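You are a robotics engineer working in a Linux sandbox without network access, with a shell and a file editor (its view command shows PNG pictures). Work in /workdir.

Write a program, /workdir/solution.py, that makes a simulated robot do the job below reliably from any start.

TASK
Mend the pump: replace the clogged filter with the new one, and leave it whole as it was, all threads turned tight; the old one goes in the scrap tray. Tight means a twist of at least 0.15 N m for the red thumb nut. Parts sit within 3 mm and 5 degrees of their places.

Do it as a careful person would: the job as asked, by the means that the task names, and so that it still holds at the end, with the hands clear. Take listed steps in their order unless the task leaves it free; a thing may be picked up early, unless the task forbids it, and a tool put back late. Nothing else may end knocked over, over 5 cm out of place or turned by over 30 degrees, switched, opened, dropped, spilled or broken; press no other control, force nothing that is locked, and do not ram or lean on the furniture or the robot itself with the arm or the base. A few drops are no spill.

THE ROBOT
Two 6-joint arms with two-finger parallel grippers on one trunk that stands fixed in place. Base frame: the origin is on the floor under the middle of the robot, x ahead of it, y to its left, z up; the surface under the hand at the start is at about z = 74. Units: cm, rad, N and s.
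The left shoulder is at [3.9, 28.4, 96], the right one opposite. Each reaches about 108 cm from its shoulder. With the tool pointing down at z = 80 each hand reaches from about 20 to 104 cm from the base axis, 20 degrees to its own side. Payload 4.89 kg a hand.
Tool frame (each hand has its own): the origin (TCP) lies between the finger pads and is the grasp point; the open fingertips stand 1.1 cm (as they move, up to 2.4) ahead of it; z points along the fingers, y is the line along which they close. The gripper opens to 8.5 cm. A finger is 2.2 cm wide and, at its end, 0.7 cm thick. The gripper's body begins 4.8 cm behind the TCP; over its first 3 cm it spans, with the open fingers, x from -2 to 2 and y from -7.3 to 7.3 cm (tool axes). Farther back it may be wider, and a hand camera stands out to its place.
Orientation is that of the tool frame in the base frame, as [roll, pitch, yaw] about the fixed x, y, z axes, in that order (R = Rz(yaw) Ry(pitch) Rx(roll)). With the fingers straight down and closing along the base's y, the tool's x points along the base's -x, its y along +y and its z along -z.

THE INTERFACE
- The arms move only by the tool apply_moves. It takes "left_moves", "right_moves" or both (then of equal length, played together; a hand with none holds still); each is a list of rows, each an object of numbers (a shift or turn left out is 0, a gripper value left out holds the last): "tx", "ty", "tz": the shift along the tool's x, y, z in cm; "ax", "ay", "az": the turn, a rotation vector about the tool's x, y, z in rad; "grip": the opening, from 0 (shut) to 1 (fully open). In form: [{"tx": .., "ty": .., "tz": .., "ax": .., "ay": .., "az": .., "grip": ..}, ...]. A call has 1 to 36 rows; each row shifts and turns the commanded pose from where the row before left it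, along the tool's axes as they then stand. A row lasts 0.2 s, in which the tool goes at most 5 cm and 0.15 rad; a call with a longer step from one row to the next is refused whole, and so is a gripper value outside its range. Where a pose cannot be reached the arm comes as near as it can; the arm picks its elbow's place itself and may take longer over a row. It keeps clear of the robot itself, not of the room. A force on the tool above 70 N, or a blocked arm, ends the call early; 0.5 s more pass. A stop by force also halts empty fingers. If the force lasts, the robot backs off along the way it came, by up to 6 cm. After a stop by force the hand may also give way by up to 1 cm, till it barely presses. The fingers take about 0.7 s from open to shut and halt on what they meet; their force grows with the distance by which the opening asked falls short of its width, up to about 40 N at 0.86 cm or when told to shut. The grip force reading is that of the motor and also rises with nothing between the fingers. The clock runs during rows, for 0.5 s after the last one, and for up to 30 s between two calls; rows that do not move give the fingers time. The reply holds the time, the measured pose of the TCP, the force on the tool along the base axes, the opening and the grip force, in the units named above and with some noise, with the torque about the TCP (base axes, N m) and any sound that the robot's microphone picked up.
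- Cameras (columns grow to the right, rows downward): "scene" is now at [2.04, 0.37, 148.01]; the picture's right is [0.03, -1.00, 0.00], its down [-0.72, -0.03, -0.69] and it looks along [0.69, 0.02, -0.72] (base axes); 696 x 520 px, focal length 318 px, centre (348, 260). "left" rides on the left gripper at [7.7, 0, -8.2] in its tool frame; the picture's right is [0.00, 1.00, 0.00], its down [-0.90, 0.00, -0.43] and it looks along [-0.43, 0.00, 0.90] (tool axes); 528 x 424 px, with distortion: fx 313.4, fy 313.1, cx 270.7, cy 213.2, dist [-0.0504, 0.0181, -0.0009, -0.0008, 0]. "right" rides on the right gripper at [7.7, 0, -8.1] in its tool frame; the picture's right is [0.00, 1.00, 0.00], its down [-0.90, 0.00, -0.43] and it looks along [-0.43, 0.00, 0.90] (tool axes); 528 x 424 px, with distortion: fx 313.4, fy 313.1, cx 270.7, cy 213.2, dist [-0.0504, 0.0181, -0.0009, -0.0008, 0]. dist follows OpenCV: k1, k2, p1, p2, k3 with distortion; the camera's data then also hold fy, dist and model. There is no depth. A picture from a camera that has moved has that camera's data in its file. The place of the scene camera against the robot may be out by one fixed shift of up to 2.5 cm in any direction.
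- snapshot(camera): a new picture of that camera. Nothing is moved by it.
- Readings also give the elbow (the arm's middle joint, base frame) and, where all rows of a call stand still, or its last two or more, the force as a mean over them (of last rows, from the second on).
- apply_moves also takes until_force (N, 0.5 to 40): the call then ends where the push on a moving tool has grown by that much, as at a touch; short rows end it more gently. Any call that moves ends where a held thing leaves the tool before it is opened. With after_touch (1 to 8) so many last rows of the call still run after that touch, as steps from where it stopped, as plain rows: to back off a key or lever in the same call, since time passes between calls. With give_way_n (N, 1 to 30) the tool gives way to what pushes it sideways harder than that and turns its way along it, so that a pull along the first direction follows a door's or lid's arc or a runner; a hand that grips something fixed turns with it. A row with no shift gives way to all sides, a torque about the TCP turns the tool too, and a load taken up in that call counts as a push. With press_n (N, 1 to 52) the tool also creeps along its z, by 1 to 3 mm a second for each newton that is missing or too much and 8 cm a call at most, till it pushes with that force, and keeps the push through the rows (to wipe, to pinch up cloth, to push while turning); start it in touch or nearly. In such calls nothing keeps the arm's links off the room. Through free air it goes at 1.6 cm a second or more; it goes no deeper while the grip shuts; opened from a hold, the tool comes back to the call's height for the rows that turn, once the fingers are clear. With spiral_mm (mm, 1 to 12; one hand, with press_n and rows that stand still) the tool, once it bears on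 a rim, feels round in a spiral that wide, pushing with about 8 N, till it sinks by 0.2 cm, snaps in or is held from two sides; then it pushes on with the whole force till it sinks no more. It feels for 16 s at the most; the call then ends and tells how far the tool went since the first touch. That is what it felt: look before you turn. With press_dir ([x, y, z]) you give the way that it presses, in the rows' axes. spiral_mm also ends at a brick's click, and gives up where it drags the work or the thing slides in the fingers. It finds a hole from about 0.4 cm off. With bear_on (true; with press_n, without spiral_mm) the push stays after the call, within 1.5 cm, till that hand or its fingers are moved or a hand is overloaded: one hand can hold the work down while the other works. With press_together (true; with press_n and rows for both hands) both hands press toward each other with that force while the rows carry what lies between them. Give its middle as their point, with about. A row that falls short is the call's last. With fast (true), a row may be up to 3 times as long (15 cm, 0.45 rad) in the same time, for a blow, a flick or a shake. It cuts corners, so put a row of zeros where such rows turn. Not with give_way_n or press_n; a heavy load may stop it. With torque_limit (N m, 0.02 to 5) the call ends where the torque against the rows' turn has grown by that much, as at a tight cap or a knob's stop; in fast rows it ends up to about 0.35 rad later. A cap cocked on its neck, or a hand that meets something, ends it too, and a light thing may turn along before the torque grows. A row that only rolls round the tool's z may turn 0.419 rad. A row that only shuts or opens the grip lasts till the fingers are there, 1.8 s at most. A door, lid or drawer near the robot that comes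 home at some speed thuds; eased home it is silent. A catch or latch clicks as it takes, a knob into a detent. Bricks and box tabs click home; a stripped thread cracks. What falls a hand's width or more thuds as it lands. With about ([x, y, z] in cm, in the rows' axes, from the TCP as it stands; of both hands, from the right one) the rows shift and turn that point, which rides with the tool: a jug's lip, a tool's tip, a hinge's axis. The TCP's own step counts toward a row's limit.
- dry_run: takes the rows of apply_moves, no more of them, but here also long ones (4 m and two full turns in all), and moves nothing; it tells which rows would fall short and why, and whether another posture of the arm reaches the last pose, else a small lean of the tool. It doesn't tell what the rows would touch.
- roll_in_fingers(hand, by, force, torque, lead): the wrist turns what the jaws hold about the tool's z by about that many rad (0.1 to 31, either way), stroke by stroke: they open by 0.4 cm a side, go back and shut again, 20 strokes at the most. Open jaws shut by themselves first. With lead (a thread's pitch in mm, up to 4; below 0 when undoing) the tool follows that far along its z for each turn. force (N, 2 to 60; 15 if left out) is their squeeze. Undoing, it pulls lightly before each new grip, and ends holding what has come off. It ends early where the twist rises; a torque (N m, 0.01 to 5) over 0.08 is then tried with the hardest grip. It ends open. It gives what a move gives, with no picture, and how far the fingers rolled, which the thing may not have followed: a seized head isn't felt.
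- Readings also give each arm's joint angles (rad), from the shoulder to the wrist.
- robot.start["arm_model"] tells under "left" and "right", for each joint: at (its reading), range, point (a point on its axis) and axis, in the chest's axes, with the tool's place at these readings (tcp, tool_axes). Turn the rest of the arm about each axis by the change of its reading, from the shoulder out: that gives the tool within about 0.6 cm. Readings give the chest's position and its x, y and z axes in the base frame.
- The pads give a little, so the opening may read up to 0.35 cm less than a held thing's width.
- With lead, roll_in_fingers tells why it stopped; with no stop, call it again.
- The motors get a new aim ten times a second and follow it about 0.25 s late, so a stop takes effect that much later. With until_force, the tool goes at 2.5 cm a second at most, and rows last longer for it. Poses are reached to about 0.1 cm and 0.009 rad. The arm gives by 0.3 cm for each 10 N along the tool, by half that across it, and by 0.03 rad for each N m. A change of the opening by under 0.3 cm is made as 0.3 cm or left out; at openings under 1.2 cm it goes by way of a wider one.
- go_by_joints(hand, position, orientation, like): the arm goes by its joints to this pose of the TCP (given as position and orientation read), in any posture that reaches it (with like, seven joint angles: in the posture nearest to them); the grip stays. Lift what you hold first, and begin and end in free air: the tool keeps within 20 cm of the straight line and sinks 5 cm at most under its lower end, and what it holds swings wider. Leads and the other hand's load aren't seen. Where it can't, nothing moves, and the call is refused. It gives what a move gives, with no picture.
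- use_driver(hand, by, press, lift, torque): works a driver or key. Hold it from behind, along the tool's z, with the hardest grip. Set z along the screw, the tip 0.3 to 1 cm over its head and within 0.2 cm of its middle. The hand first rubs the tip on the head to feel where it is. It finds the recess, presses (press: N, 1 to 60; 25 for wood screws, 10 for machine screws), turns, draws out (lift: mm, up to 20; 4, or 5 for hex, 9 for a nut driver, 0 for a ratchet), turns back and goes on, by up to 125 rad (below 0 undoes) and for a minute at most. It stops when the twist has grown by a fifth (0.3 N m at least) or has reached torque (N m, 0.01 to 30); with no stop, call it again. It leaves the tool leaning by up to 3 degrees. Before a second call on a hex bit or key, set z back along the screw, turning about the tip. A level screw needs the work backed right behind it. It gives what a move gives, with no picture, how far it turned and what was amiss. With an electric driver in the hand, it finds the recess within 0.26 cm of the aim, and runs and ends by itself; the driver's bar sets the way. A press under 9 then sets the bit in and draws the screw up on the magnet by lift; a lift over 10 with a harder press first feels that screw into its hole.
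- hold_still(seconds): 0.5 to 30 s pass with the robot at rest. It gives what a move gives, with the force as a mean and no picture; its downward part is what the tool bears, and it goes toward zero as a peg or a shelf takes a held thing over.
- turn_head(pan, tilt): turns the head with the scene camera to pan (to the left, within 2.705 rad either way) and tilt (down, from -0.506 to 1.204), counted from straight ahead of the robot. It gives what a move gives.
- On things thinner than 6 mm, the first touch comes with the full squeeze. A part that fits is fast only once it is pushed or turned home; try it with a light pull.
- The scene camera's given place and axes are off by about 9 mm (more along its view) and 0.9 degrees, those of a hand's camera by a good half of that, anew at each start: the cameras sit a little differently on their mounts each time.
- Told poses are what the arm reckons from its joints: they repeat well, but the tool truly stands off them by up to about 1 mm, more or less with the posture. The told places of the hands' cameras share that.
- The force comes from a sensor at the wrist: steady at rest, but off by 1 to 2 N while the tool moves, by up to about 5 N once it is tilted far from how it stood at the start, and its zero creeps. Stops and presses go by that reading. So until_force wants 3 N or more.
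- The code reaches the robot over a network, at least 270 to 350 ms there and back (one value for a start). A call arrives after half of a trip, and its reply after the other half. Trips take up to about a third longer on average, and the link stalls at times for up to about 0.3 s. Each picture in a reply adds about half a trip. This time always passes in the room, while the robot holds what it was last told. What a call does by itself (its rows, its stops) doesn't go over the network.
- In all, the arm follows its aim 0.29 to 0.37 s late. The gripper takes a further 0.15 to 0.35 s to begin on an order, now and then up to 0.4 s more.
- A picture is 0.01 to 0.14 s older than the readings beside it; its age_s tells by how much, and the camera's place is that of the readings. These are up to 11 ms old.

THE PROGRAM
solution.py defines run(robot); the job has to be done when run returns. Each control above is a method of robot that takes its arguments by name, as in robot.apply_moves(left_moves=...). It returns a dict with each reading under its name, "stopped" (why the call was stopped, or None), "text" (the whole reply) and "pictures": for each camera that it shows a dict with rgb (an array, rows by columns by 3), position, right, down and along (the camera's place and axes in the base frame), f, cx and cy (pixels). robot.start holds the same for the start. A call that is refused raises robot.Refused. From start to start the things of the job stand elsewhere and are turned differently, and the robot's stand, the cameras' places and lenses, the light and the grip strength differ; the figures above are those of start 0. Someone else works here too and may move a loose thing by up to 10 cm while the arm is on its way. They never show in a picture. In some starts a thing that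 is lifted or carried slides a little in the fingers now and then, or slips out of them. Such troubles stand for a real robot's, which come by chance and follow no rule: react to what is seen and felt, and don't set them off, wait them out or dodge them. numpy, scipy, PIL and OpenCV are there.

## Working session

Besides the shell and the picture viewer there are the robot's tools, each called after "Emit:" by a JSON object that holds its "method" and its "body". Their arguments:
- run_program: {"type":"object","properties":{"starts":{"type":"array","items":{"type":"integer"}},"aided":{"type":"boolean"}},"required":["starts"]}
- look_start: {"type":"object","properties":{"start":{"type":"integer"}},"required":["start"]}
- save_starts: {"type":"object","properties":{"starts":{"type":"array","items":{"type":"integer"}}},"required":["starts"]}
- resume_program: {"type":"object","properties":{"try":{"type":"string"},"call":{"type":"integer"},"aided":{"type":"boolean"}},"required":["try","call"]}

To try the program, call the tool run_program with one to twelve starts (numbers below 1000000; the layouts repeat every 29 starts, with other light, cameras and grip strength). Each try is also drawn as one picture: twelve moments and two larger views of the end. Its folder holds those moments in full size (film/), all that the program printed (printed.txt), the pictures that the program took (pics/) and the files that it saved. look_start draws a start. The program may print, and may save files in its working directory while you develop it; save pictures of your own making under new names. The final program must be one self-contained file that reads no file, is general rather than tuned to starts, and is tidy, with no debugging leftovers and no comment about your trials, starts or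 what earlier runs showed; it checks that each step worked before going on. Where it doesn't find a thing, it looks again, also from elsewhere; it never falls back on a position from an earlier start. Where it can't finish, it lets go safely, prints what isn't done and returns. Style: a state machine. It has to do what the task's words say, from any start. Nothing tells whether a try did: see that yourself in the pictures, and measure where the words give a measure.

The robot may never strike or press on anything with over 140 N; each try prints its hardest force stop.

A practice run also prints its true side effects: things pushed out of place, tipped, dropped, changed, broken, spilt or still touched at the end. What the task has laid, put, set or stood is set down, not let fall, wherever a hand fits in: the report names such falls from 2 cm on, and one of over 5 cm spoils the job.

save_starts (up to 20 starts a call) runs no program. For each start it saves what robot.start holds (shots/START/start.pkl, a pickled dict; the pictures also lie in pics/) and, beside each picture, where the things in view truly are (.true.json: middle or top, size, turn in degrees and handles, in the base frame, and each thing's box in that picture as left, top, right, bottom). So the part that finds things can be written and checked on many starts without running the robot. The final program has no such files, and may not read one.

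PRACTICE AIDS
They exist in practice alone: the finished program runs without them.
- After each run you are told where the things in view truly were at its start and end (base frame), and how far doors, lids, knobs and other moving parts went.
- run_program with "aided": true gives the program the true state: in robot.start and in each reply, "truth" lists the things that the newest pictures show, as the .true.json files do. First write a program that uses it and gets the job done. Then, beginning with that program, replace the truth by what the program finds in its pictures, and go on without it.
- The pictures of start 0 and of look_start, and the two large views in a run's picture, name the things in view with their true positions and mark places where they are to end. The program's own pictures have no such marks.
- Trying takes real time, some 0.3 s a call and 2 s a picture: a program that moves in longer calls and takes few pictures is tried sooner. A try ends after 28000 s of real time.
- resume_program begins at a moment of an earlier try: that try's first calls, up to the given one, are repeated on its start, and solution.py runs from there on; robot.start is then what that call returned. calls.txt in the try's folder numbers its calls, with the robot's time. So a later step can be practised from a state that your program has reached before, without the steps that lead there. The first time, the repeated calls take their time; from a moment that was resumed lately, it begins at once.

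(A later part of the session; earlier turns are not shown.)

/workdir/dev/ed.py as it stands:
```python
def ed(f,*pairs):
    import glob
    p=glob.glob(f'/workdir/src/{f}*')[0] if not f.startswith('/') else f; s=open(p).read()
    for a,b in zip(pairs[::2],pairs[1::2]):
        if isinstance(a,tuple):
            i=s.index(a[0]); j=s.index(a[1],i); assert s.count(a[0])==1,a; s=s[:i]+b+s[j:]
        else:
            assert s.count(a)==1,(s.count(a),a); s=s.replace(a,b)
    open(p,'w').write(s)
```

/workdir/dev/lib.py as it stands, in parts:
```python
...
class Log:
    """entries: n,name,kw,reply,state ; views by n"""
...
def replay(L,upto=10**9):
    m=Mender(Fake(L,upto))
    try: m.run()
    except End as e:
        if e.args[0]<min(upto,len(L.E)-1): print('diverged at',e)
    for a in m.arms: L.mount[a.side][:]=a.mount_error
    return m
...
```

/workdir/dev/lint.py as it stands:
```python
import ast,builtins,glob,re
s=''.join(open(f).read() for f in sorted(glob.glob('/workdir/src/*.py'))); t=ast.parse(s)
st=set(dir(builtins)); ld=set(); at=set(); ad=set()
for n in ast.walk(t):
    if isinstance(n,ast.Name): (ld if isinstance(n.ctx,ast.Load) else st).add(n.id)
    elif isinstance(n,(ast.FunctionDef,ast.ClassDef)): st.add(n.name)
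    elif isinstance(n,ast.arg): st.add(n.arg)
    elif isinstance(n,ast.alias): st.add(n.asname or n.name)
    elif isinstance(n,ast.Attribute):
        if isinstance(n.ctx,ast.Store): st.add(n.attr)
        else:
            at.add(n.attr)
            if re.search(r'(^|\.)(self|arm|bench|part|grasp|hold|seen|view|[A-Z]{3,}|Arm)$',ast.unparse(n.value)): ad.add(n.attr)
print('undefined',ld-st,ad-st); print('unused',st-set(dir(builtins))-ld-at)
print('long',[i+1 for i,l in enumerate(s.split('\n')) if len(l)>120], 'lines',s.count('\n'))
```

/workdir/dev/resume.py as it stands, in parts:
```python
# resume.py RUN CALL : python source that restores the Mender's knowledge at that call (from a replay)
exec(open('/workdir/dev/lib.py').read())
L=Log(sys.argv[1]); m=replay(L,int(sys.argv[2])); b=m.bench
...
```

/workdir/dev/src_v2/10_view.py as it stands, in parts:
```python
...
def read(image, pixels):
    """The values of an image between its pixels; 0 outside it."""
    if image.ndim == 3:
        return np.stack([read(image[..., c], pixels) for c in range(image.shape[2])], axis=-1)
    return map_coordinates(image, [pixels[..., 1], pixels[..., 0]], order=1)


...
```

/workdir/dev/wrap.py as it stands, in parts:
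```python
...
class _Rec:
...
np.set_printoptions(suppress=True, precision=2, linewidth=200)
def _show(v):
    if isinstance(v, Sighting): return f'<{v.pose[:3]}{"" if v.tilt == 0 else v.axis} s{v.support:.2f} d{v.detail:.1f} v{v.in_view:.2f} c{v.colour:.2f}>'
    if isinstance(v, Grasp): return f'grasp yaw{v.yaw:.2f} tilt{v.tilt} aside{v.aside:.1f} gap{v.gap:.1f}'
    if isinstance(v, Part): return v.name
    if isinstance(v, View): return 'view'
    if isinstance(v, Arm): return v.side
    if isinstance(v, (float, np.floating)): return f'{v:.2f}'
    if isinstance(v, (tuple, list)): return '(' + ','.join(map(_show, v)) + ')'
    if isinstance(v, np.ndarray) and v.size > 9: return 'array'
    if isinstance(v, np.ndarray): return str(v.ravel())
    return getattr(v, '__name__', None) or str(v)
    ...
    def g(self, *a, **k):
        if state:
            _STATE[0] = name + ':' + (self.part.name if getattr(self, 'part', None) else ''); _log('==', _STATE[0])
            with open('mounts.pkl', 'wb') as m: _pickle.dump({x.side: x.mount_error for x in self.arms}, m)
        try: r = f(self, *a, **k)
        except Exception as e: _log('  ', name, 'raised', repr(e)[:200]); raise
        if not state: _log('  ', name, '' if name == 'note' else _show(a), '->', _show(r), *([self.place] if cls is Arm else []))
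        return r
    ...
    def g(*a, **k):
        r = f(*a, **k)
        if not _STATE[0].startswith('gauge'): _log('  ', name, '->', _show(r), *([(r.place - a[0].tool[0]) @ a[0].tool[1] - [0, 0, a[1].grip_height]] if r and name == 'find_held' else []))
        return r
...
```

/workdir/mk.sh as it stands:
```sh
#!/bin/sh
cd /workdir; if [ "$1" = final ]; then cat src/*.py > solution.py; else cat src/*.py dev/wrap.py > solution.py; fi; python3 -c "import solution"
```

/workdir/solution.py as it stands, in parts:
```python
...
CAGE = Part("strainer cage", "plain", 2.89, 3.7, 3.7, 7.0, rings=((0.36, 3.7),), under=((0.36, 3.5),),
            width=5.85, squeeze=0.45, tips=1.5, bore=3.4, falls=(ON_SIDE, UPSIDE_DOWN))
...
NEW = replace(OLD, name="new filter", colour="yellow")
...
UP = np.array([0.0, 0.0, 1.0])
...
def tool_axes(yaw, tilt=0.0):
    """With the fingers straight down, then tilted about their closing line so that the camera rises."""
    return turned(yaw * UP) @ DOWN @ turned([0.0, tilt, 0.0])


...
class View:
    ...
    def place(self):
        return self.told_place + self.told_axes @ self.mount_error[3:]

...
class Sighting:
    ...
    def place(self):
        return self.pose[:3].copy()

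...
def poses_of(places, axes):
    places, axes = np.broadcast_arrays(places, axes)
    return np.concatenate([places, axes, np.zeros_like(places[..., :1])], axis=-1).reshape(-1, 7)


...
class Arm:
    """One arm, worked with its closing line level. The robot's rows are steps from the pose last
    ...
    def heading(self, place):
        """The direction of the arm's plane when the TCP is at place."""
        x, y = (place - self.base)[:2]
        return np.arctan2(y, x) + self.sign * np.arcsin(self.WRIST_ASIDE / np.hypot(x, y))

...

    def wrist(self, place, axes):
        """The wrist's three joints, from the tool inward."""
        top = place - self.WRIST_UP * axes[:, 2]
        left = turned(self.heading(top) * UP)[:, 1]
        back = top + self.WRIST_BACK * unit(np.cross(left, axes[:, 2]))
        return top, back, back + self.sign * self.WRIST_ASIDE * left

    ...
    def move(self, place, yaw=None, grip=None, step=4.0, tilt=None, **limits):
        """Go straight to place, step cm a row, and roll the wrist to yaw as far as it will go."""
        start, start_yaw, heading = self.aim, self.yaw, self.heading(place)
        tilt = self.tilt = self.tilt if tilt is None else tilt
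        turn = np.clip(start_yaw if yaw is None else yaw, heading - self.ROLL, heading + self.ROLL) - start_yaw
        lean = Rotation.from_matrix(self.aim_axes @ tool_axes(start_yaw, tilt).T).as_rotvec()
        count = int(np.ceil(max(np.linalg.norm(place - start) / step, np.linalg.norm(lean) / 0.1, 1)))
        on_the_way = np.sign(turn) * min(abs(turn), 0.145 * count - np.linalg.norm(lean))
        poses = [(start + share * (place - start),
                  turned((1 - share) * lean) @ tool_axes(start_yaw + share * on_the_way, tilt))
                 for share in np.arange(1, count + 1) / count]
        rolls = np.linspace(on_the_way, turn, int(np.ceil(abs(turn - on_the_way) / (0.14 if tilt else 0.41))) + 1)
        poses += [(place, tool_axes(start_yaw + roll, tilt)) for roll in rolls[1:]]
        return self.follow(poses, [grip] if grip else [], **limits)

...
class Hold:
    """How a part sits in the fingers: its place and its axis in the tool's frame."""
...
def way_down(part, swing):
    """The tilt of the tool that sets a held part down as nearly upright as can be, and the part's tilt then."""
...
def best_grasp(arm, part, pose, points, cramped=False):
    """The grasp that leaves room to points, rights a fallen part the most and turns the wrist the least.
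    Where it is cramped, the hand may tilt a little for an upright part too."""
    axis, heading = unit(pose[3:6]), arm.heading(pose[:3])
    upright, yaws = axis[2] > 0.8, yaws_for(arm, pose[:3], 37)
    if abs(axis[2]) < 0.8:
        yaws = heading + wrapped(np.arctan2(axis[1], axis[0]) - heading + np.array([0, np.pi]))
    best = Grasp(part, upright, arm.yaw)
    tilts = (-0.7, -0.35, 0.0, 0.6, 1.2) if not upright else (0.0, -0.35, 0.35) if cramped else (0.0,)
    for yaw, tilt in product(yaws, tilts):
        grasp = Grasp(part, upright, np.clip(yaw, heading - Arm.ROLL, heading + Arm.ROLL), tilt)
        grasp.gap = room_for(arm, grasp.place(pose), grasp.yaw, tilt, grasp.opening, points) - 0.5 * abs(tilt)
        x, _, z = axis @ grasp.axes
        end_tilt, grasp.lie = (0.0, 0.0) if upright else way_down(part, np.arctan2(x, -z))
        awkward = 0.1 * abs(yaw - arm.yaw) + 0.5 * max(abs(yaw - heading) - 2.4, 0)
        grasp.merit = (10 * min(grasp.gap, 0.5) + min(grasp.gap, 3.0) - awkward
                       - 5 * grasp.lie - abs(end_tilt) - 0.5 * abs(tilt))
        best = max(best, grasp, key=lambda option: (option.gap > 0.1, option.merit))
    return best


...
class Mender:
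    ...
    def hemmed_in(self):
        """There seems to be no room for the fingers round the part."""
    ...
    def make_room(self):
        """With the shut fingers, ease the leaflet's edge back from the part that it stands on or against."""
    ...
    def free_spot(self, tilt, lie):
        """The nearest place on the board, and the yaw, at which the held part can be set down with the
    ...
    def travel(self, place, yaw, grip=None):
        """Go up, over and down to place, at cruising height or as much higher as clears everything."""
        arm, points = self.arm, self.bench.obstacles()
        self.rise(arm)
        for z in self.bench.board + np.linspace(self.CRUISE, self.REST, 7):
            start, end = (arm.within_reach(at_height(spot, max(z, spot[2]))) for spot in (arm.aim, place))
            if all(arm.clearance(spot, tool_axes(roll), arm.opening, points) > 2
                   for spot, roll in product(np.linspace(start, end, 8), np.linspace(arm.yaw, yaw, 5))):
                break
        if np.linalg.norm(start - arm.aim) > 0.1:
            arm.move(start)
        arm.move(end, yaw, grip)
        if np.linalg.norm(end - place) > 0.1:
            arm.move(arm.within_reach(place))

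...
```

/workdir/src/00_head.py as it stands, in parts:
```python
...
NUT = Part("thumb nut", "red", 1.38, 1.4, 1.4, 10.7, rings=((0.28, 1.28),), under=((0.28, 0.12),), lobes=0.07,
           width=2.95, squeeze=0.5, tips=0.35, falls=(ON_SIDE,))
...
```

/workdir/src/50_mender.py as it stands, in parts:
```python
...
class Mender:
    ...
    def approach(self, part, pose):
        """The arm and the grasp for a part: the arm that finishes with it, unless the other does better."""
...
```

Emit:
{"method": "run_program", "body": {"starts": [108,50,12,15,16,18,19,22,23,24,25,28], "aided": true}}

```text
start 108: the program ran to its end; ended at 146 s after 70 calls; force stops 0; side effects: none; picture: runs/021_start108/film.png
truly, at the start (base frame, cm): intake plate middle [70.6, 3.0, 81.5], turned 90.0 degrees; new filter middle [67.7, -4.5, 76.2], turned 157.0 degrees; strainer cage middle [70.6, 3.0, 83.7], turned 90.0 degrees; red thumb nut middle [70.6, 3.0, 86.3], turned 90.0 degrees; clogged filter middle [70.6, 3.0, 83.0], turned 91.0 degrees; scrap tray top [64.6, 23.5, 75.3], turned 90.0 degrees; scrap tray middle [64.6, 23.5, 76.0], turned 90.0 degrees; yellow t-shirt middle [70.0, 58.1, 74.2], its own corners (two of the hem, then the upper outer ends) [[53.3, 35.0, 74.2], [86.6, 35.0, 74.2], [95.2, 69.6, 74.3], [44.8, 69.6, 74.3]], the middle of its top edge [70.0, 78.4, 74.2], 100% lying open; pump head middle [70.6, 4.5, 80.8], turned 90.0 degrees; pump leaflet middle [50.3, 7.7, 89.0], turned 118.0 degrees
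truly, at the end (base frame, cm): intake plate middle [70.7, 3.0, 81.5], turned 91.0 degrees; new filter middle [67.8, -4.5, 76.2], turned 158.0 degrees; strainer cage middle [70.7, 3.0, 83.7], turned 91.0 degrees; red thumb nut middle [79.6, 0.0, 75.6], turned -167.0 degrees; clogged filter middle [70.6, 3.0, 83.0], turned 88.0 degrees; scrap tray top [64.6, 23.5, 75.3], turned 90.0 degrees; pump head middle [70.6, 4.5, 80.8], turned 91.0 degrees; pump board middle [70.6, 3.0, 75.8], turned 90.0 degrees; pump leaflet middle [50.3, 7.8, 89.0], turned 118.0 degrees; scrap tray middle [64.6, 23.5, 76.0], turned 90.0 degrees; yellow t-shirt middle [70.0, 58.1, 74.2], its own corners (two of the hem, then the upper outer ends) [[53.3, 35.0, 74.2], [86.6, 35.0, 74.2], [95.2, 69.6, 74.3], [44.8, 69.6, 74.3]], the middle of its top edge [70.0, 78.4, 74.2], 100% lying open
e] if cls is Arm else []))
                                                                             ~~~~~^^^
  File "solution.py", line 1744, in _show
    if isinstance(v, (tuple, list)): return '(' + ','.join(map(_show, v)) + ')'
                                                  ~~~~~~~~^^^^^^^^^^^^^^^
  File "solution.py", line 1739, in _show
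    if isinstance(v, Grasp): return f'grasp yaw{v.yaw:.2f} tilt{v.tilt} aside{v.aside:.1f} gap{v.gap:.1f}'
                                                                              ^^^^^^^
AttributeError: 'Grasp' object has no attribute 'aside'

start 50: the program ran to its end; ended at 141 s after 70 calls; force stops 0; side effects: none; picture: runs/021_start50/film.png
truly, at the start (base frame, cm): intake plate middle [70.6, 3.0, 81.5], turned 90.0 degrees; new filter middle [67.7, -4.5, 76.2], turned 157.0 degrees; strainer cage middle [70.6, 3.0, 83.7], turned 90.0 degrees; red thumb nut middle [70.6, 3.0, 86.3], turned 90.0 degrees; clogged filter middle [70.6, 3.0, 83.0], turned 91.0 degrees; scrap tray top [64.6, 23.5, 75.3], turned 90.0 degrees; pump leaflet middle [50.3, 7.7, 89.0], turned 118.0 degrees; scrap tray middle [64.6, 23.5, 76.0], turned 90.0 degrees; pump head middle [70.6, 4.5, 80.8], turned 90.0 degrees; yellow t-shirt middle [70.0, 58.1, 74.2], its own corners (two of the hem, then the upper outer ends) [[53.3, 35.0, 74.2], [86.6, 35.0, 74.2], [95.2, 69.6, 74.3], [44.8, 69.6, 74.3]], the middle of its top edge [70.0, 78.4, 74.2], 100% lying open
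truly, at the end (base frame, cm): intake plate middle [70.6, 3.0, 81.5], turned 92.0 degrees; new filter middle [67.8, -4.5, 76.2], turned 158.0 degrees; metal screen middle [70.6, 3.0, 84.7], turned 90.0 degrees; strainer cage middle [70.6, 3.0, 83.7], turned 92.0 degrees; red thumb nut middle [79.6, 5.9, 75.6], turned -161.0 degrees; clogged filter middle [70.5, 2.9, 83.0], turned 90.0 degrees; scrap tray top [64.6, 23.5, 75.3], turned 90.0 degrees; pump head middle [70.6, 4.5, 80.8], turned 92.0 degrees; pump board middle [70.6, 3.0, 75.8], turned 90.0 degrees; scrap tray middle [64.6, 23.5, 76.0], turned 90.0 degrees; pump leaflet middle [50.3, 7.8, 89.0], turned 118.0 degrees; yellow t-shirt middle [70.0, 58.1, 74.2], its own corners (two of the hem, then the upper outer ends) [[53.3, 35.0, 74.2], [86.6, 35.0, 74.2], [95.2, 69.6, 74.3], [44.8, 69.6, 74.3]], the middle of its top edge [70.0, 78.4, 74.2], 100% lying open
e] if cls is Arm else []))
                                                                             ~~~~~^^^
  File "solution.py", line 1744, in _show
    if isinstance(v, (tuple, list)): return '(' + ','.join(map(_show, v)) + ')'
                                                  ~~~~~~~~^^^^^^^^^^^^^^^
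  File "solution.py", line 1739, in _show
    if isinstance(v, Grasp): return f'grasp yaw{v.yaw:.2f} tilt{v.tilt} aside{v.aside:.1f} gap{v.gap:.1f}'
                                                                              ^^^^^^^
AttributeError: 'Grasp' object has no attribute 'aside'

start 12: the program ran to its end; ended at 147 s after 74 calls; force stops 0; side effects: none; picture: runs/021_start12/film.png
truly, at the start (base frame, cm): intake plate middle [75.5, -12.0, 81.5], turned 90.0 degrees; new filter middle [66.4, -17.3, 76.0], turned -25.0 degrees; strainer cage middle [75.5, -12.0, 83.7], turned 90.0 degrees; red thumb nut middle [75.5, -12.0, 86.3], turned 90.0 degrees; clogged filter middle [75.5, -12.0, 83.0], turned 90.0 degrees; scrap tray top [69.5, 8.5, 75.3], turned 90.0 degrees; pump leaflet middle [43.8, -7.1, 87.3], turned 86.0 degrees; scrap tray middle [69.5, 8.5, 76.0], turned 90.0 degrees; pump head middle [75.5, -10.6, 80.8], turned 90.0 degrees; pump board middle [75.5, -12.0, 75.8], turned 90.0 degrees
truly, at the end (base frame, cm): intake plate middle [75.5, -12.0, 81.5], turned 91.0 degrees; new filter middle [66.4, -17.3, 76.0], turned -25.0 degrees; strainer cage middle [75.5, -12.0, 83.7], turned 91.0 degrees; red thumb nut middle [83.8, -11.6, 75.6], turned 76.0 degrees; clogged filter middle [75.5, -12.0, 83.0], turned 86.0 degrees; scrap tray top [69.5, 8.5, 75.3], turned 90.0 degrees; pump head middle [75.5, -10.5, 80.8], turned 91.0 degrees; pump board middle [75.5, -12.0, 75.8], turned 90.0 degrees; scrap tray middle [69.5, 8.5, 76.0], turned 90.0 degrees; pump leaflet middle [43.8, -7.1, 87.3], turned 86.0 degrees; yellow t-shirt middle [75.0, 43.1, 74.2], its own corners (two of the hem, then the upper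 outer ends) [[58.3, 20.0, 74.2], [91.6, 20.0, 74.2], [100.2, 54.6, 74.3], [49.8, 54.6, 74.3]], the middle of its top edge [75.0, 63.4, 74.2], 100% lying open
e] if cls is Arm else []))
                                                                             ~~~~~^^^
  File "solution.py", line 1744, in _show
    if isinstance(v, (tuple, list)): return '(' + ','.join(map(_show, v)) + ')'
                                                  ~~~~~~~~^^^^^^^^^^^^^^^
  File "solution.py", line 1739, in _show
    if isinstance(v, Grasp): return f'grasp yaw{v.yaw:.2f} tilt{v.tilt} aside{v.aside:.1f} gap{v.gap:.1f}'
                                                                              ^^^^^^^
AttributeError: 'Grasp' object has no attribute 'aside'

start 15: the program ran to its end; ended at 150 s after 68 calls; force stops 0; side effects: none; picture: runs/021_start15/film.png
truly, at the start (base frame, cm): intake plate middle [79.5, 2.0, 81.5], turned -90.0 degrees; new filter middle [84.8, 17.6, 76.0], turned 100.0 degrees; strainer cage middle [79.5, 2.0, 83.7], turned -90.0 degrees; red thumb nut middle [79.5, 2.0, 86.3], turned -90.0 degrees; clogged filter middle [79.5, 2.0, 83.0], turned -90.0 degrees; scrap tray top [85.5, -18.5, 75.3], turned -90.0 degrees; scrap tray middle [85.5, -18.5, 76.0], turned -90.0 degrees
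truly, at the end (base frame, cm): intake plate middle [79.5, 2.0, 81.5], turned -89.0 degrees; new filter middle [84.8, 17.6, 76.0], turned 100.0 degrees; metal screen middle [79.5, 2.0, 84.7], turned -89.0 degrees; strainer cage middle [79.5, 2.0, 83.7], turned -89.0 degrees; red thumb nut middle [82.5, 10.9, 75.6], turned 148.0 degrees; clogged filter middle [79.5, 2.0, 83.0], turned -89.0 degrees; scrap tray top [85.5, -18.5, 75.3], turned -90.0 degrees; pump head middle [79.5, 0.5, 80.8], turned -89.0 degrees; pump board middle [79.5, 2.0, 75.8], turned -90.0 degrees; pump leaflet middle [110.0, 2.3, 87.3], turned -92.0 degrees; scrap tray middle [85.5, -18.5, 76.0], turned -90.0 degrees
e] if cls is Arm else []))
                                                                             ~~~~~^^^
  File "solution.py", line 1744, in _show
    if isinstance(v, (tuple, list)): return '(' + ','.join(map(_show, v)) + ')'
                                                  ~~~~~~~~^^^^^^^^^^^^^^^
  File "solution.py", line 1739, in _show
    if isinstance(v, Grasp): return f'grasp yaw{v.yaw:.2f} tilt{v.tilt} aside{v.aside:.1f} gap{v.gap:.1f}'
                                                                              ^^^^^^^
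AttributeError: 'Grasp' object has no attribute 'aside'

start 16: the program ran to its end; ended at 137 s after 66 calls; force stops 0; side effects: none; picture: runs/021_start16/film.png
truly, at the start (base frame, cm): intake plate middle [75.5, -7.0, 81.5], turned 90.0 degrees; new filter middle [67.1, -17.7, 76.0], turned 85.0 degrees; metal screen middle [75.5, -7.0, 84.7], turned 90.0 degrees; strainer cage middle [75.5, -7.0, 83.7], turned 90.0 degrees; red thumb nut middle [75.5, -7.0, 86.3], turned 90.0 degrees; clogged filter middle [75.5, -7.0, 83.0], turned 90.0 degrees; scrap tray top [69.5, 13.5, 75.3], turned 90.0 degrees; scrap tray middle [69.5, 13.5, 76.0], turned 90.0 degrees; pump leaflet middle [45.5, -2.8, 87.3], turned 94.0 degrees; yellow t-shirt middle [75.0, 48.2, 74.2], its own corners (two of the hem, then the upper outer ends) [[58.3, 25.0, 74.2], [91.6, 25.0, 74.2], [100.2, 59.6, 74.3], [49.7, 59.6, 74.3]], the middle of its top edge [75.0, 68.4, 74.2], 100% lying open; pump head middle [75.5, -5.5, 80.8], turned 90.0 degrees
truly, at the end (base frame, cm): intake plate middle [75.5, -6.9, 81.5], turned 91.0 degrees; new filter middle [67.1, -17.7, 76.0], turned 85.0 degrees; metal screen middle [75.5, -6.9, 84.7], turned 91.0 degrees; strainer cage middle [75.6, -7.0, 83.7], turned 91.0 degrees; red thumb nut middle [77.7, -7.5, 86.3], turned -165.0 degrees; clogged filter middle [75.5, -6.9, 83.0], turned 91.0 degrees; scrap tray top [69.5, 13.5, 75.3], turned 90.0 degrees; pump head middle [75.5, -5.5, 80.8], turned 91.0 degrees; pump board middle [75.5, -7.0, 75.8], turned 90.0 degrees; scrap tray middle [69.5, 13.5, 76.0], turned 90.0 degrees; pump leaflet middle [45.5, -2.8, 87.3], turned 94.0 degrees; yellow t-shirt middle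 [75.0, 48.2, 74.2], its own corners (two of the hem, then the upper outer ends) [[58.3, 25.0, 74.2], [91.6, 25.0, 74.2], [100.2, 59.6, 74.3], [49.7, 59.6, 74.3]], the middle of its top edge [75.0, 68.4, 74.2], 100% lying open
e] if cls is Arm else []))
                                                                             ~~~~~^^^
  File "solution.py", line 1744, in _show
    if isinstance(v, (tuple, list)): return '(' + ','.join(map(_show, v)) + ')'
                                                  ~~~~~~~~^^^^^^^^^^^^^^^
  File "solution.py", line 1739, in _show
    if isinstance(v, Grasp): return f'grasp yaw{v.yaw:.2f} tilt{v.tilt} aside{v.aside:.1f} gap{v.gap:.1f}'
                                                                              ^^^^^^^
AttributeError: 'Grasp' object has no attribute 'aside'

start 18: the program ran to its end; ended at 147 s after 70 calls; force stops 0; side effects: none; picture: runs/021_start18/film.png
truly, at the start (base frame, cm): intake plate middle [70.5, -7.0, 81.5], turned 90.0 degrees; new filter middle [61.6, -35.6, 75.9], turned -86.0 degrees; strainer cage middle [70.5, -7.0, 83.7], turned 90.0 degrees; red thumb nut middle [70.5, -7.0, 86.3], turned 90.0 degrees; clogged filter middle [70.5, -7.0, 83.0], turned 90.0 degrees; scrap tray top [64.5, 13.5, 75.3], turned 90.0 degrees; pump leaflet middle [41.3, 0.2, 87.3], turned 80.0 degrees; scrap tray middle [64.5, 13.5, 76.0], turned 90.0 degrees; pump head middle [70.5, -5.6, 80.8], turned 90.0 degrees; pump board middle [70.5, -7.0, 75.8], turned 90.0 degrees
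truly, at the end (base frame, cm): intake plate middle [70.5, -7.0, 81.5], turned 91.0 degrees; new filter middle [61.6, -35.6, 75.9], turned -86.0 degrees; metal screen middle [70.5, -7.0, 84.7], turned 91.0 degrees; strainer cage middle [70.5, -7.0, 83.7], turned 91.0 degrees; red thumb nut middle [79.4, -10.1, 75.6], turned -168.0 degrees; clogged filter middle [70.5, -7.0, 83.0], turned 91.0 degrees; scrap tray top [64.5, 13.5, 75.3], turned 90.0 degrees; pump head middle [70.5, -5.6, 80.8], turned 91.0 degrees; pump board middle [70.5, -7.0, 75.8], turned 90.0 degrees; scrap tray middle [64.5, 13.5, 76.0], turned 90.0 degrees; pump leaflet middle [41.3, 0.2, 87.3], turned 80.0 degrees; yellow t-shirt middle [70.0, 48.1, 74.2], its own corners (two of the hem, then the upper outer ends) [[53.3, 25.0, 74.2], [86.6, 25.0, 74.2], [95.2, 59.6, 74.3], [44.8, 59.6, 74.3]], the middle of its top edge [70.0, 68.4, 74.2], 100% lying open
e] if cls is Arm else []))
                                                                             ~~~~~^^^
  File "solution.py", line 1744, in _show
    if isinstance(v, (tuple, list)): return '(' + ','.join(map(_show, v)) + ')'
                                                  ~~~~~~~~^^^^^^^^^^^^^^^
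  File "solution.py", line 1739, in _show
    if isinstance(v, Grasp): return f'grasp yaw{v.yaw:.2f} tilt{v.tilt} aside{v.aside:.1f} gap{v.gap:.1f}'
                                                                              ^^^^^^^
AttributeError: 'Grasp' object has no attribute 'aside'

start 19: the program ran to its end; ended at 147 s after 71 calls; force stops 0; side effects: none; picture: runs/021_start19/film.png
truly, at the start (base frame, cm): intake plate middle [70.5, -2.0, 81.5], turned 90.0 degrees; new filter middle [70.2, -22.3, 76.0], turned 162.0 degrees; strainer cage middle [70.5, -2.0, 83.7], turned 90.0 degrees; red thumb nut middle [70.5, -2.0, 86.3], turned 90.0 degrees; clogged filter middle [70.5, -2.0, 83.0], turned 90.0 degrees; scrap tray top [64.5, 18.5, 75.3], turned 90.0 degrees; scrap tray middle [64.5, 18.5, 76.0], turned 90.0 degrees; pump leaflet middle [41.9, -1.3, 87.3], turned 100.0 degrees; pump head middle [70.5, -0.5, 80.8], turned 90.0 degrees; pump board middle [70.5, -2.0, 75.8], turned 90.0 degrees; yellow t-shirt middle [70.0, 53.2, 74.2], its own corners (two of the hem, then the upper outer ends) [[53.3, 30.0, 74.2], [86.6, 30.0, 74.2], [95.2, 64.6, 74.3], [44.7, 64.6, 74.3]], the middle of its top edge [70.0, 73.4, 74.2], 100% lying open
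truly, at the end (base frame, cm): intake plate middle [70.5, -2.0, 81.5], turned 91.0 degrees; new filter middle [70.3, -22.3, 76.0], turned 161.0 degrees; metal screen middle [70.5, -2.0, 84.7], turned 92.0 degrees; strainer cage middle [70.5, -2.0, 83.7], turned 92.0 degrees; red thumb nut middle [67.5, -11.1, 75.6], turned 103.0 degrees; clogged filter middle [70.5, -2.0, 83.0], turned 91.0 degrees; scrap tray top [64.6, 18.5, 75.3], turned 90.0 degrees; pump head middle [70.5, -0.5, 80.8], turned 91.0 degrees; pump board middle [70.5, -2.0, 75.8], turned 90.0 degrees; pump leaflet middle [41.9, -1.3, 87.3], turned 100.0 degrees; scrap tray middle [64.6, 18.5, 76.0], turned 90.0 degrees; yellow t-shirt middle [70.0, 53.2, 74.2], its own corners (two of the hem, then the upper outer ends) [[53.3, 30.0, 74.2], [86.6, 30.0, 74.2], [95.2, 64.6, 74.3], [44.7, 64.6, 74.3]], the middle of its top edge [70.0, 73.4, 74.2], 100% lying open
e] if cls is Arm else []))
                                                                             ~~~~~^^^
  File "solution.py", line 1744, in _show
    if isinstance(v, (tuple, list)): return '(' + ','.join(map(_show, v)) + ')'
                                                  ~~~~~~~~^^^^^^^^^^^^^^^
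  File "solution.py", line 1739, in _show
    if isinstance(v, Grasp): return f'grasp yaw{v.yaw:.2f} tilt{v.tilt} aside{v.aside:.1f} gap{v.gap:.1f}'
                                                                              ^^^^^^^
AttributeError: 'Grasp' object has no attribute 'aside'

start 22: the program ran to its end; ended at 153 s after 70 calls; force stops 0; side effects: none; picture: runs/021_start22/film.png
truly, at the start (base frame, cm): intake plate middle [70.5, -12.0, 81.5], turned 90.0 degrees; new filter middle [69.2, -21.8, 76.0], turned 1.0 degrees; metal screen middle [70.5, -12.0, 84.7], turned 90.0 degrees; strainer cage middle [70.5, -12.0, 83.7], turned 90.0 degrees; red thumb nut middle [70.5, -12.0, 86.3], turned 90.0 degrees; clogged filter middle [70.5, -12.0, 83.0], turned 90.0 degrees; scrap tray top [64.5, 8.5, 75.3], turned 90.0 degrees; scrap tray middle [64.5, 8.5, 76.0], turned 90.0 degrees; pump leaflet middle [41.0, -12.3, 87.3], turned 98.0 degrees; pump head middle [70.5, -10.5, 80.8], turned 90.0 degrees; pump board middle [70.5, -12.0, 75.8], turned 90.0 degrees; yellow t-shirt middle [70.0, 43.2, 74.2], its own corners (two of the hem, then the upper outer ends) [[53.3, 20.0, 74.2], [86.6, 20.0, 74.2], [95.2, 54.6, 74.3], [44.7, 54.6, 74.3]], the middle of its top edge [70.0, 63.4, 74.2], 100% lying open
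truly, at the end (base frame, cm): intake plate middle [70.6, -11.9, 81.5], turned 91.0 degrees; new filter middle [69.2, -21.8, 76.0], turned 1.0 degrees; metal screen middle [70.6, -12.0, 84.7], turned 89.0 degrees; strainer cage middle [70.6, -11.9, 83.7], turned 91.0 degrees; red thumb nut middle [61.6, -14.9, 75.6], turned 38.0 degrees; clogged filter middle [70.6, -12.0, 83.0], turned 89.0 degrees; scrap tray top [64.5, 8.5, 75.3], turned 90.0 degrees; pump head middle [70.5, -10.5, 80.8], turned 91.0 degrees; pump board middle [70.5, -12.0, 75.8], turned 90.0 degrees; pump leaflet middle [41.0, -12.3, 87.3], turned 98.0 degrees; scrap tray middle [64.5, 8.5, 76.0], turned 90.0 degrees; yellow t-shirt middle [70.0, 43.2, 74.2], its own corners (two of the hem, then the upper outer ends) [[53.3, 20.0, 74.2], [86.6, 20.0, 74.2], [95.2, 54.6, 74.3], [44.7, 54.6, 74.3]], the middle of its top edge [70.0, 63.4, 74.2], 100% lying open; folded blue t-shirt middle [39.4, -22.3, 57.5], turned 179.0 degrees; clothes tray middle [39.4, -22.2, 57.2], turned 90.0 degrees
e] if cls is Arm else []))
                                                                             ~~~~~^^^
  File "solution.py", line 1744, in _show
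    if isinstance(v, (tuple, list)): return '(' + ','.join(map(_show, v)) + ')'
                                                  ~~~~~~~~^^^^^^^^^^^^^^^
  File "solution.py", line 1739, in _show
    if isinstance(v, Grasp): return f'grasp yaw{v.yaw:.2f} tilt{v.tilt} aside{v.aside:.1f} gap{v.gap:.1f}'
                                                                              ^^^^^^^
AttributeError: 'Grasp' object has no attribute 'aside'

start 23: the program ran to its end; ended at 156 s after 75 calls; force stops 0; side effects: none; picture: runs/021_start23/film.png
truly, at the start (base frame, cm): intake plate middle [70.5, -7.0, 81.5], turned 90.0 degrees; new filter middle [60.1, -22.4, 76.0], turned -92.0 degrees; metal screen middle [70.5, -7.0, 84.7], turned 90.0 degrees; strainer cage middle [70.5, -7.0, 83.7], turned 90.0 degrees; red thumb nut middle [70.5, -7.0, 86.3], turned 90.0 degrees; clogged filter middle [70.5, -7.0, 83.0], turned 90.0 degrees; scrap tray top [64.5, 13.5, 75.3], turned 90.0 degrees; scrap tray middle [64.5, 13.5, 76.0], turned 90.0 degrees; pump leaflet middle [43.1, -6.3, 87.3], turned 86.0 degrees; pump head middle [70.5, -5.6, 80.8], turned 90.0 degrees; pump board middle [70.5, -7.0, 75.8], turned 90.0 degrees
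truly, at the end (base frame, cm): intake plate middle [70.5, -7.0, 81.5], turned 92.0 degrees; new filter middle [60.1, -22.4, 76.0], turned -92.0 degrees; strainer cage middle [70.5, -7.0, 83.7], turned 92.0 degrees; red thumb nut middle [71.7, -25.5, 76.4], turned -24.0 degrees; clogged filter middle [70.5, -7.0, 83.0], turned 91.0 degrees; scrap tray top [64.5, 13.5, 75.3], turned 90.0 degrees; pump head middle [70.5, -5.5, 80.8], turned 91.0 degrees; pump board middle [70.5, -7.0, 75.8], turned 90.0 degrees; pump leaflet middle [43.1, -6.3, 87.3], turned 86.0 degrees; yellow t-shirt middle [70.0, 48.1, 74.2], its own corners (two of the hem, then the upper outer ends) [[53.3, 25.0, 74.2], [86.6, 25.0, 74.2], [95.2, 59.6, 74.3], [44.8, 59.6, 74.3]], the middle of its top edge [70.0, 68.4, 74.2], 100% lying open; scrap tray middle [64.5, 13.5, 76.0], turned 90.0 degrees
e] if cls is Arm else []))
                                                                             ~~~~~^^^
  File "solution.py", line 1744, in _show
    if isinstance(v, (tuple, list)): return '(' + ','.join(map(_show, v)) + ')'
                                                  ~~~~~~~~^^^^^^^^^^^^^^^
  File "solution.py", line 1739, in _show
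    if isinstance(v, Grasp): return f'grasp yaw{v.yaw:.2f} tilt{v.tilt} aside{v.aside:.1f} gap{v.gap:.1f}'
                                                                              ^^^^^^^
AttributeError: 'Grasp' object has no attribute 'aside'

start 24: the program ran to its end; ended at 159 s after 77 calls; force stops 0; side effects: none; picture: runs/021_start24/film.png
truly, at the start (base frame, cm): intake plate middle [70.5, 8.0, 81.5], turned 90.0 degrees; new filter middle [68.8, -1.1, 76.0], turned -144.0 degrees; strainer cage middle [70.5, 8.0, 83.7], turned 90.0 degrees; red thumb nut middle [70.5, 8.0, 86.3], turned 90.0 degrees; clogged filter middle [70.5, 8.0, 83.0], turned 90.0 degrees; scrap tray top [64.5, 28.5, 75.3], turned 90.0 degrees; pump leaflet middle [41.2, 12.2, 87.3], turned 83.0 degrees; scrap tray middle [64.5, 28.5, 76.0], turned 90.0 degrees; pump head middle [70.5, 9.4, 80.8], turned 90.0 degrees; pump board middle [70.5, 8.0, 75.8], turned 90.0 degrees
truly, at the end (base frame, cm): intake plate middle [70.6, 8.0, 81.5], turned 91.0 degrees; new filter middle [68.8, -1.1, 76.0], turned -144.0 degrees; strainer cage middle [70.6, 8.0, 83.7], turned 91.0 degrees; red thumb nut middle [61.8, 5.1, 75.6], turned 15.0 degrees; clogged filter middle [70.6, 8.0, 83.0], turned 91.0 degrees; scrap tray top [64.5, 28.5, 75.3], turned 90.0 degrees; pump head middle [70.5, 9.4, 80.8], turned 91.0 degrees; pump board middle [70.5, 8.0, 75.8], turned 90.0 degrees; pump leaflet middle [41.2, 12.2, 87.3], turned 83.0 degrees; scrap tray middle [64.5, 28.5, 76.0], turned 90.0 degrees; clothes tray middle [39.4, -2.2, 57.2], turned 90.0 degrees; yellow t-shirt middle [70.0, 63.1, 74.2], its own corners (two of the hem, then the upper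 outer ends) [[53.3, 40.0, 74.2], [86.6, 40.0, 74.2], [95.2, 74.6, 74.3], [44.8, 74.6, 74.3]], the middle of its top edge [70.0, 83.4, 74.2], 100% lying open
e] if cls is Arm else []))
                                                                             ~~~~~^^^
  File "solution.py", line 1744, in _show
    if isinstance(v, (tuple, list)): return '(' + ','.join(map(_show, v)) + ')'
                                                  ~~~~~~~~^^^^^^^^^^^^^^^
  File "solution.py", line 1739, in _show
    if isinstance(v, Grasp): return f'grasp yaw{v.yaw:.2f} tilt{v.tilt} aside{v.aside:.1f} gap{v.gap:.1f}'
                                                                              ^^^^^^^
AttributeError: 'Grasp' object has no attribute 'aside'

start 25: the program ran to its end; ended at 151 s after 70 calls; force stops 0; side effects: none; picture: runs/021_start25/film.png
truly, at the start (base frame, cm): intake plate middle [70.5, -2.0, 81.5], turned 90.0 degrees; new filter middle [61.6, -23.3, 76.0], turned 68.0 degrees; strainer cage middle [70.5, -2.0, 83.7], turned 90.0 degrees; red thumb nut middle [70.5, -2.0, 86.3], turned 90.0 degrees; clogged filter middle [70.5, -2.0, 83.0], turned 90.0 degrees; scrap tray top [64.5, 18.5, 75.3], turned 90.0 degrees; scrap tray middle [64.5, 18.5, 76.0], turned 90.0 degrees; pump leaflet middle [42.8, 4.4, 87.3], turned 98.0 degrees; pump head middle [70.5, -0.6, 80.8], turned 90.0 degrees; pump board middle [70.5, -2.0, 75.8], turned 90.0 degrees
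truly, at the end (base frame, cm): intake plate middle [70.5, -2.0, 81.5], turned 91.0 degrees; new filter middle [61.6, -23.3, 76.0], turned 68.0 degrees; metal screen middle [70.5, -1.9, 84.7], turned 92.0 degrees; strainer cage middle [70.5, -1.9, 83.7], turned 91.0 degrees; red thumb nut middle [79.5, -5.0, 75.6], turned -165.0 degrees; clogged filter middle [70.5, -1.9, 83.0], turned 92.0 degrees; scrap tray top [64.5, 18.5, 75.3], turned 90.0 degrees; pump head middle [70.5, -0.5, 80.8], turned 91.0 degrees; pump board middle [70.5, -2.0, 75.8], turned 90.0 degrees; scrap tray middle [64.5, 18.5, 76.0], turned 90.0 degrees; pump leaflet middle [42.8, 4.4, 87.3], turned 98.0 degrees; yellow t-shirt middle [70.0, 53.1, 74.2], its own corners (two of the hem, then the upper outer ends) [[53.3, 30.0, 74.2], [86.6, 30.0, 74.2], [95.2, 64.6, 74.3], [44.8, 64.6, 74.3]], the middle of its top edge [70.0, 73.4, 74.2], 100% lying open
e] if cls is Arm else []))
                                                                             ~~~~~^^^
  File "solution.py", line 1744, in _show
    if isinstance(v, (tuple, list)): return '(' + ','.join(map(_show, v)) + ')'
                                                  ~~~~~~~~^^^^^^^^^^^^^^^
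  File "solution.py", line 1739, in _show
    if isinstance(v, Grasp): return f'grasp yaw{v.yaw:.2f} tilt{v.tilt} aside{v.aside:.1f} gap{v.gap:.1f}'
                                                                              ^^^^^^^
AttributeError: 'Grasp' object has no attribute 'aside'

start 28: the program ran to its end; ended at 151 s after 68 calls; force stops 0; side effects: none; picture: runs/021_start28/film.png
truly, at the start (base frame, cm): intake plate middle [74.5, 7.0, 81.5], turned -90.0 degrees; new filter middle [84.5, 10.2, 76.0], turned 128.0 degrees; strainer cage middle [74.5, 7.0, 83.7], turned -90.0 degrees; red thumb nut middle [74.5, 7.0, 86.3], turned -90.0 degrees; clogged filter middle [74.5, 7.0, 83.0], turned -90.0 degrees; scrap tray top [80.5, -13.5, 75.3], turned -90.0 degrees; pump head middle [74.5, 5.5, 80.8], turned -90.0 degrees; scrap tray middle [80.5, -13.5, 76.0], turned -90.0 degrees; pump board middle [74.5, 7.0, 75.8], turned -90.0 degrees
truly, at the end (base frame, cm): intake plate middle [74.5, 7.1, 81.5], turned -90.0 degrees; new filter middle [84.5, 10.2, 76.0], turned 128.0 degrees; metal screen middle [74.5, 7.1, 84.7], turned -90.0 degrees; strainer cage middle [74.5, 7.0, 83.7], turned -90.0 degrees; red thumb nut middle [65.5, 4.1, 75.6], turned -114.0 degrees; clogged filter middle [74.5, 7.1, 83.0], turned -90.0 degrees; scrap tray top [80.5, -13.5, 75.3], turned -90.0 degrees; pump head middle [74.4, 5.6, 80.8], turned -90.0 degrees; pump board middle [74.5, 7.0, 75.8], turned -90.0 degrees; scrap tray middle [80.5, -13.5, 76.0], turned -90.0 degrees; pump leaflet middle [100.7, 7.7, 87.3], turned -86.0 degrees; yellow t-shirt middle [75.0, -48.2, 74.2], its own corners (two of the hem, then the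 upper outer ends) [[91.6, -25.0, 74.2], [58.3, -25.0, 74.2], [49.7, -59.6, 74.3], [100.2, -59.6, 74.3]], the middle of its top edge [75.0, -68.4, 74.2], 100% lying open
e] if cls is Arm else []))
                                                                             ~~~~~^^^
  File "solution.py", line 1744, in _show
    if isinstance(v, (tuple, list)): return '(' + ','.join(map(_show, v)) + ')'
                                                  ~~~~~~~~^^^^^^^^^^^^^^^
  File "solution.py", line 1739, in _show
    if isinstance(v, Grasp): return f'grasp yaw{v.yaw:.2f} tilt{v.tilt} aside{v.aside:.1f} gap{v.gap:.1f}'
                                                                              ^^^^^^^
AttributeError: 'Grasp' object has no attribute 'aside'
```

```bash
cd /workdir && python3 - <<'E'
exec(open('dev/ed.py').read())
ed('/workdir/dev/wrap.py','aside{v.aside:.1f}','lie{v.lie:.1f}','''def _show(v):
''','''def _show(v):
    try: return _show1(v)
    except Exception: return '?'
def _show1(v):
''','[-600:]','[-200:]')
E
for s in 16 23; do awk '/DROP/{f=1} f' runs/021_start$s/trace.txt | grep -v 'sightings.*()$' | grep '^#' | cut -c1-200 | head -12; done
cat > /tmp/q7.py <<'E'
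exec(open('/workdir/dev/lib.py').read())
for run in ('021_start16','021_start23'):
    L=Log(run); m=replay(L); b=m.bench; a,g=m.approach(NUT,b.loose[NUT]); print(b.loose[NUT],a.side,g.yaw,g.tilt,g.gap,g.lie)
E
OMP_NUM_THREADS=1 python3 /tmp/q7.py
```

```text
#63 133s == DROP thumb nut [ 8.99 -3.08 17.35]
#64 134s    park raised Slipped()
#64 134s == carry:thumb nut
#64 134s == lost:thumb nut
#66 136s    locate -> None
#66 136s    locate -> None
#66 136s    locate -> None
#66 136s    sightings (view,thumb nut,[75.52 -6.96 74.84],2.89,(0.00,1.57)) -> (<[77.69 -7.53 86.94] s0.92 d0.4 v1.00 c1.00>)
#66 136s == choose:thumb nut
#66 136s == fetch:thumb nut
#66 136s    fetch raised AttributeError("'Grasp' object has no attribute 'aside'")
#66 136s Traceback (most recent call last):
#64 136s == DROP thumb nut [ 2.88 -9.   34.33]
#65 138s    park raised Slipped()
#65 138s == carry:thumb nut
#65 138s == lost:thumb nut
#67 140s    locate -> None
#67 140s    locate -> None
#67 140s    locate -> None
#67 140s == choose:thumb nut
#67 140s == search:thumb nut
#73 149s    leads (view,thumb nut) -> ((0.38,[59.77 18.7  75.54]),(0.36,[68.77 18.7  75.54]),(0.35,[68.77  8.95 75.54]))
#73 149s    sightings (view,thumb nut,[70.52 -7.05 74.84],50,(0.00)) -> (<[ 71.48 -25.22  76.24] s0.60 d0.5 v1.00 c0.88>)
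#73 149s    leads (view,thumb nut) -> ((0.44,[ 71.48 -25.22  76.24]),(0.98,[ 71.77 -25.8   75.54]),(0.37,[69.02 18.45 75.54]),(0.36,[68.77  8.95 75.54]))
diverged at 64Traceback (most recent call last):
  File "/tmp/q7.py", line 3, in <module>
    L=Log(run); m=replay(L); b=m.bench; a,g=m.approach(NUT,b.loose[NUT]); print(b.loose[NUT],a.side,g.yaw,g.tilt,g.gap,g.lie)
                                                           ~~~~~~~^^^^^
KeyError: Part(name='thumb nut', colour='red', radius=1.38, face=1.4, height=1.4, seat=10.7, rings=((0.28, 1.28),), under=((0.28, 0.12),), lobes=0.07, width=2.95, squeeze=0.5, tips=0.35, bore=0.0, falls=(1.5707963267948966,), soft=False, squash=(0.0, 0.0, 0.0))
```

```bash
cd /workdir && cat > dev/high.py <<'E'
exec(open('/workdir/dev/lib.py').read())
for d in sorted(glob.glob('runs/'+sys.argv[1])):
    L=Log(d[5:]); out=[]
    for n,name,kw,r,st in L.E:
        if name=='apply_moves' and st.split(':')[0] in('park','thread','scrap','carry'):
            side=[k for k in kw if k.endswith('moves')][0][:-6]; z=r[side+'_position'][2]-74.9
            if z>18 and not(out and n-out[-1][0]<2): out.append((n,st[:9],round(z)))
    if out: print(d[5:],out)
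E
python3 dev/high.py '0[12][571]*'; sed -n 48,56p runs/021_start23/aims.txt
```

```text
015_start17 [(126, 'park:new ', 34)]
015_start56 [(63, 'park:thum', 34)]
015_start79 [(115, 'park:clog', 25)]
017_start10 [(63, 'park:thum', 34)]
017_start50 [(64, 'park:thum', 34), (94, 'park:meta', 20)]
021_start23 [(63, 'park:thum', 34), (65, 'park:thum', 34)]
63 70.521 -7.052 108.835 3.14
64 73.521 -16.052 108.835 2.705
65 73.521 -16.052 108.835 2.705
66 70.521 -7.052 91.835 2.705
68 70.521 -7.052 104.835 2.1
70 70.521 -7.052 104.835 0.0
72 70.521 -7.052 104.835 -2.1
74 71.521 -26.052 91.835 -2.1
```

```bash
cd /workdir && python3 - <<'E'
exec(open('dev/ed.py').read())
ed('40','''    def wrist(self, place, axes):''','''    def nearest_yaw(self, place, yaw):
        """As near to yaw as the wrist rolls at that place."""
        return float(np.clip(yaw, self.heading(place) - self.ROLL, self.heading(place) + self.ROLL))

    def wrist(self, place, axes):''',
'''        start, start_yaw, heading = self.aim, self.yaw, self.heading(place)
''','''        start, start_yaw = self.aim, self.yaw
''',"np.clip(start_yaw if yaw is None else yaw, heading - self.ROLL, heading + self.ROLL)","self.nearest_yaw(place, start_yaw if yaw is None else yaw)")
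ed('45',"np.clip(yaw, heading - Arm.ROLL, heading + Arm.ROLL)","arm.nearest_yaw(pose[:3], yaw)")
ed('50',"tool_axes(roll), arm.opening","tool_axes(arm.nearest_yaw(spot, roll)), arm.opening")
E
cat > /tmp/q7.py <<'E'
exec(open('/workdir/dev/lib.py').read())
L=Log('021_start16'); m=replay(L,60); b=m.bench; b.stack.remove(NUT) if NUT in b.stack else 0; b.loose[NUT]=poses_of(np.array([77.69,-7.53,86.94]),UP)[0]; a,g=m.approach(NUT,b.loose[NUT]); print(a.side,g.yaw,g.tilt,g.gap,g.lie)
m.part=CAGE; m.hold=Hold(np.array([0,0,2.]),np.array([0,0,1.])); t=time.time(); print(way_down(CAGE,m.hold.swing),m.free_spot(*way_down(CAGE,m.hold.swing)),time.time()-t)
L=Log('021_start50'); m=replay(L,24); m.part=NEW; m.bench.stack=[]
print(m.hemmed_in().__name__)
m.use=lambda a:print(a.side)
def tr(*a): print(a); raise End
m.travel=tr
try: m.make_room()
except End: pass
E
OMP_NUM_THREADS=1 python3 /tmp/q7.py; ./mk.sh && cat dev/drops.py >> solution.py && echo "SALT=0; CHANCE=0.45; MOST=4; SPARED=(64.44,54.65)" >> solution.py && python3 -c "import solution"; python3 dev/lint.py
```

```text
right 2.6120998940431526 0.0 0.5226189673171167 0.0
(1.2, 1.5707963267948966) (array([ 82.523, -17.957,  74.835]), np.float64(-1.7302318316265628)) 1.129371166229248
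make_room
right
(array([70.551, -4.406, 91.855]), np.float64(-0.7257703533238213))
undefined set() set()
unused {'_', '__init__'}
long [265, 927] lines 1719
```

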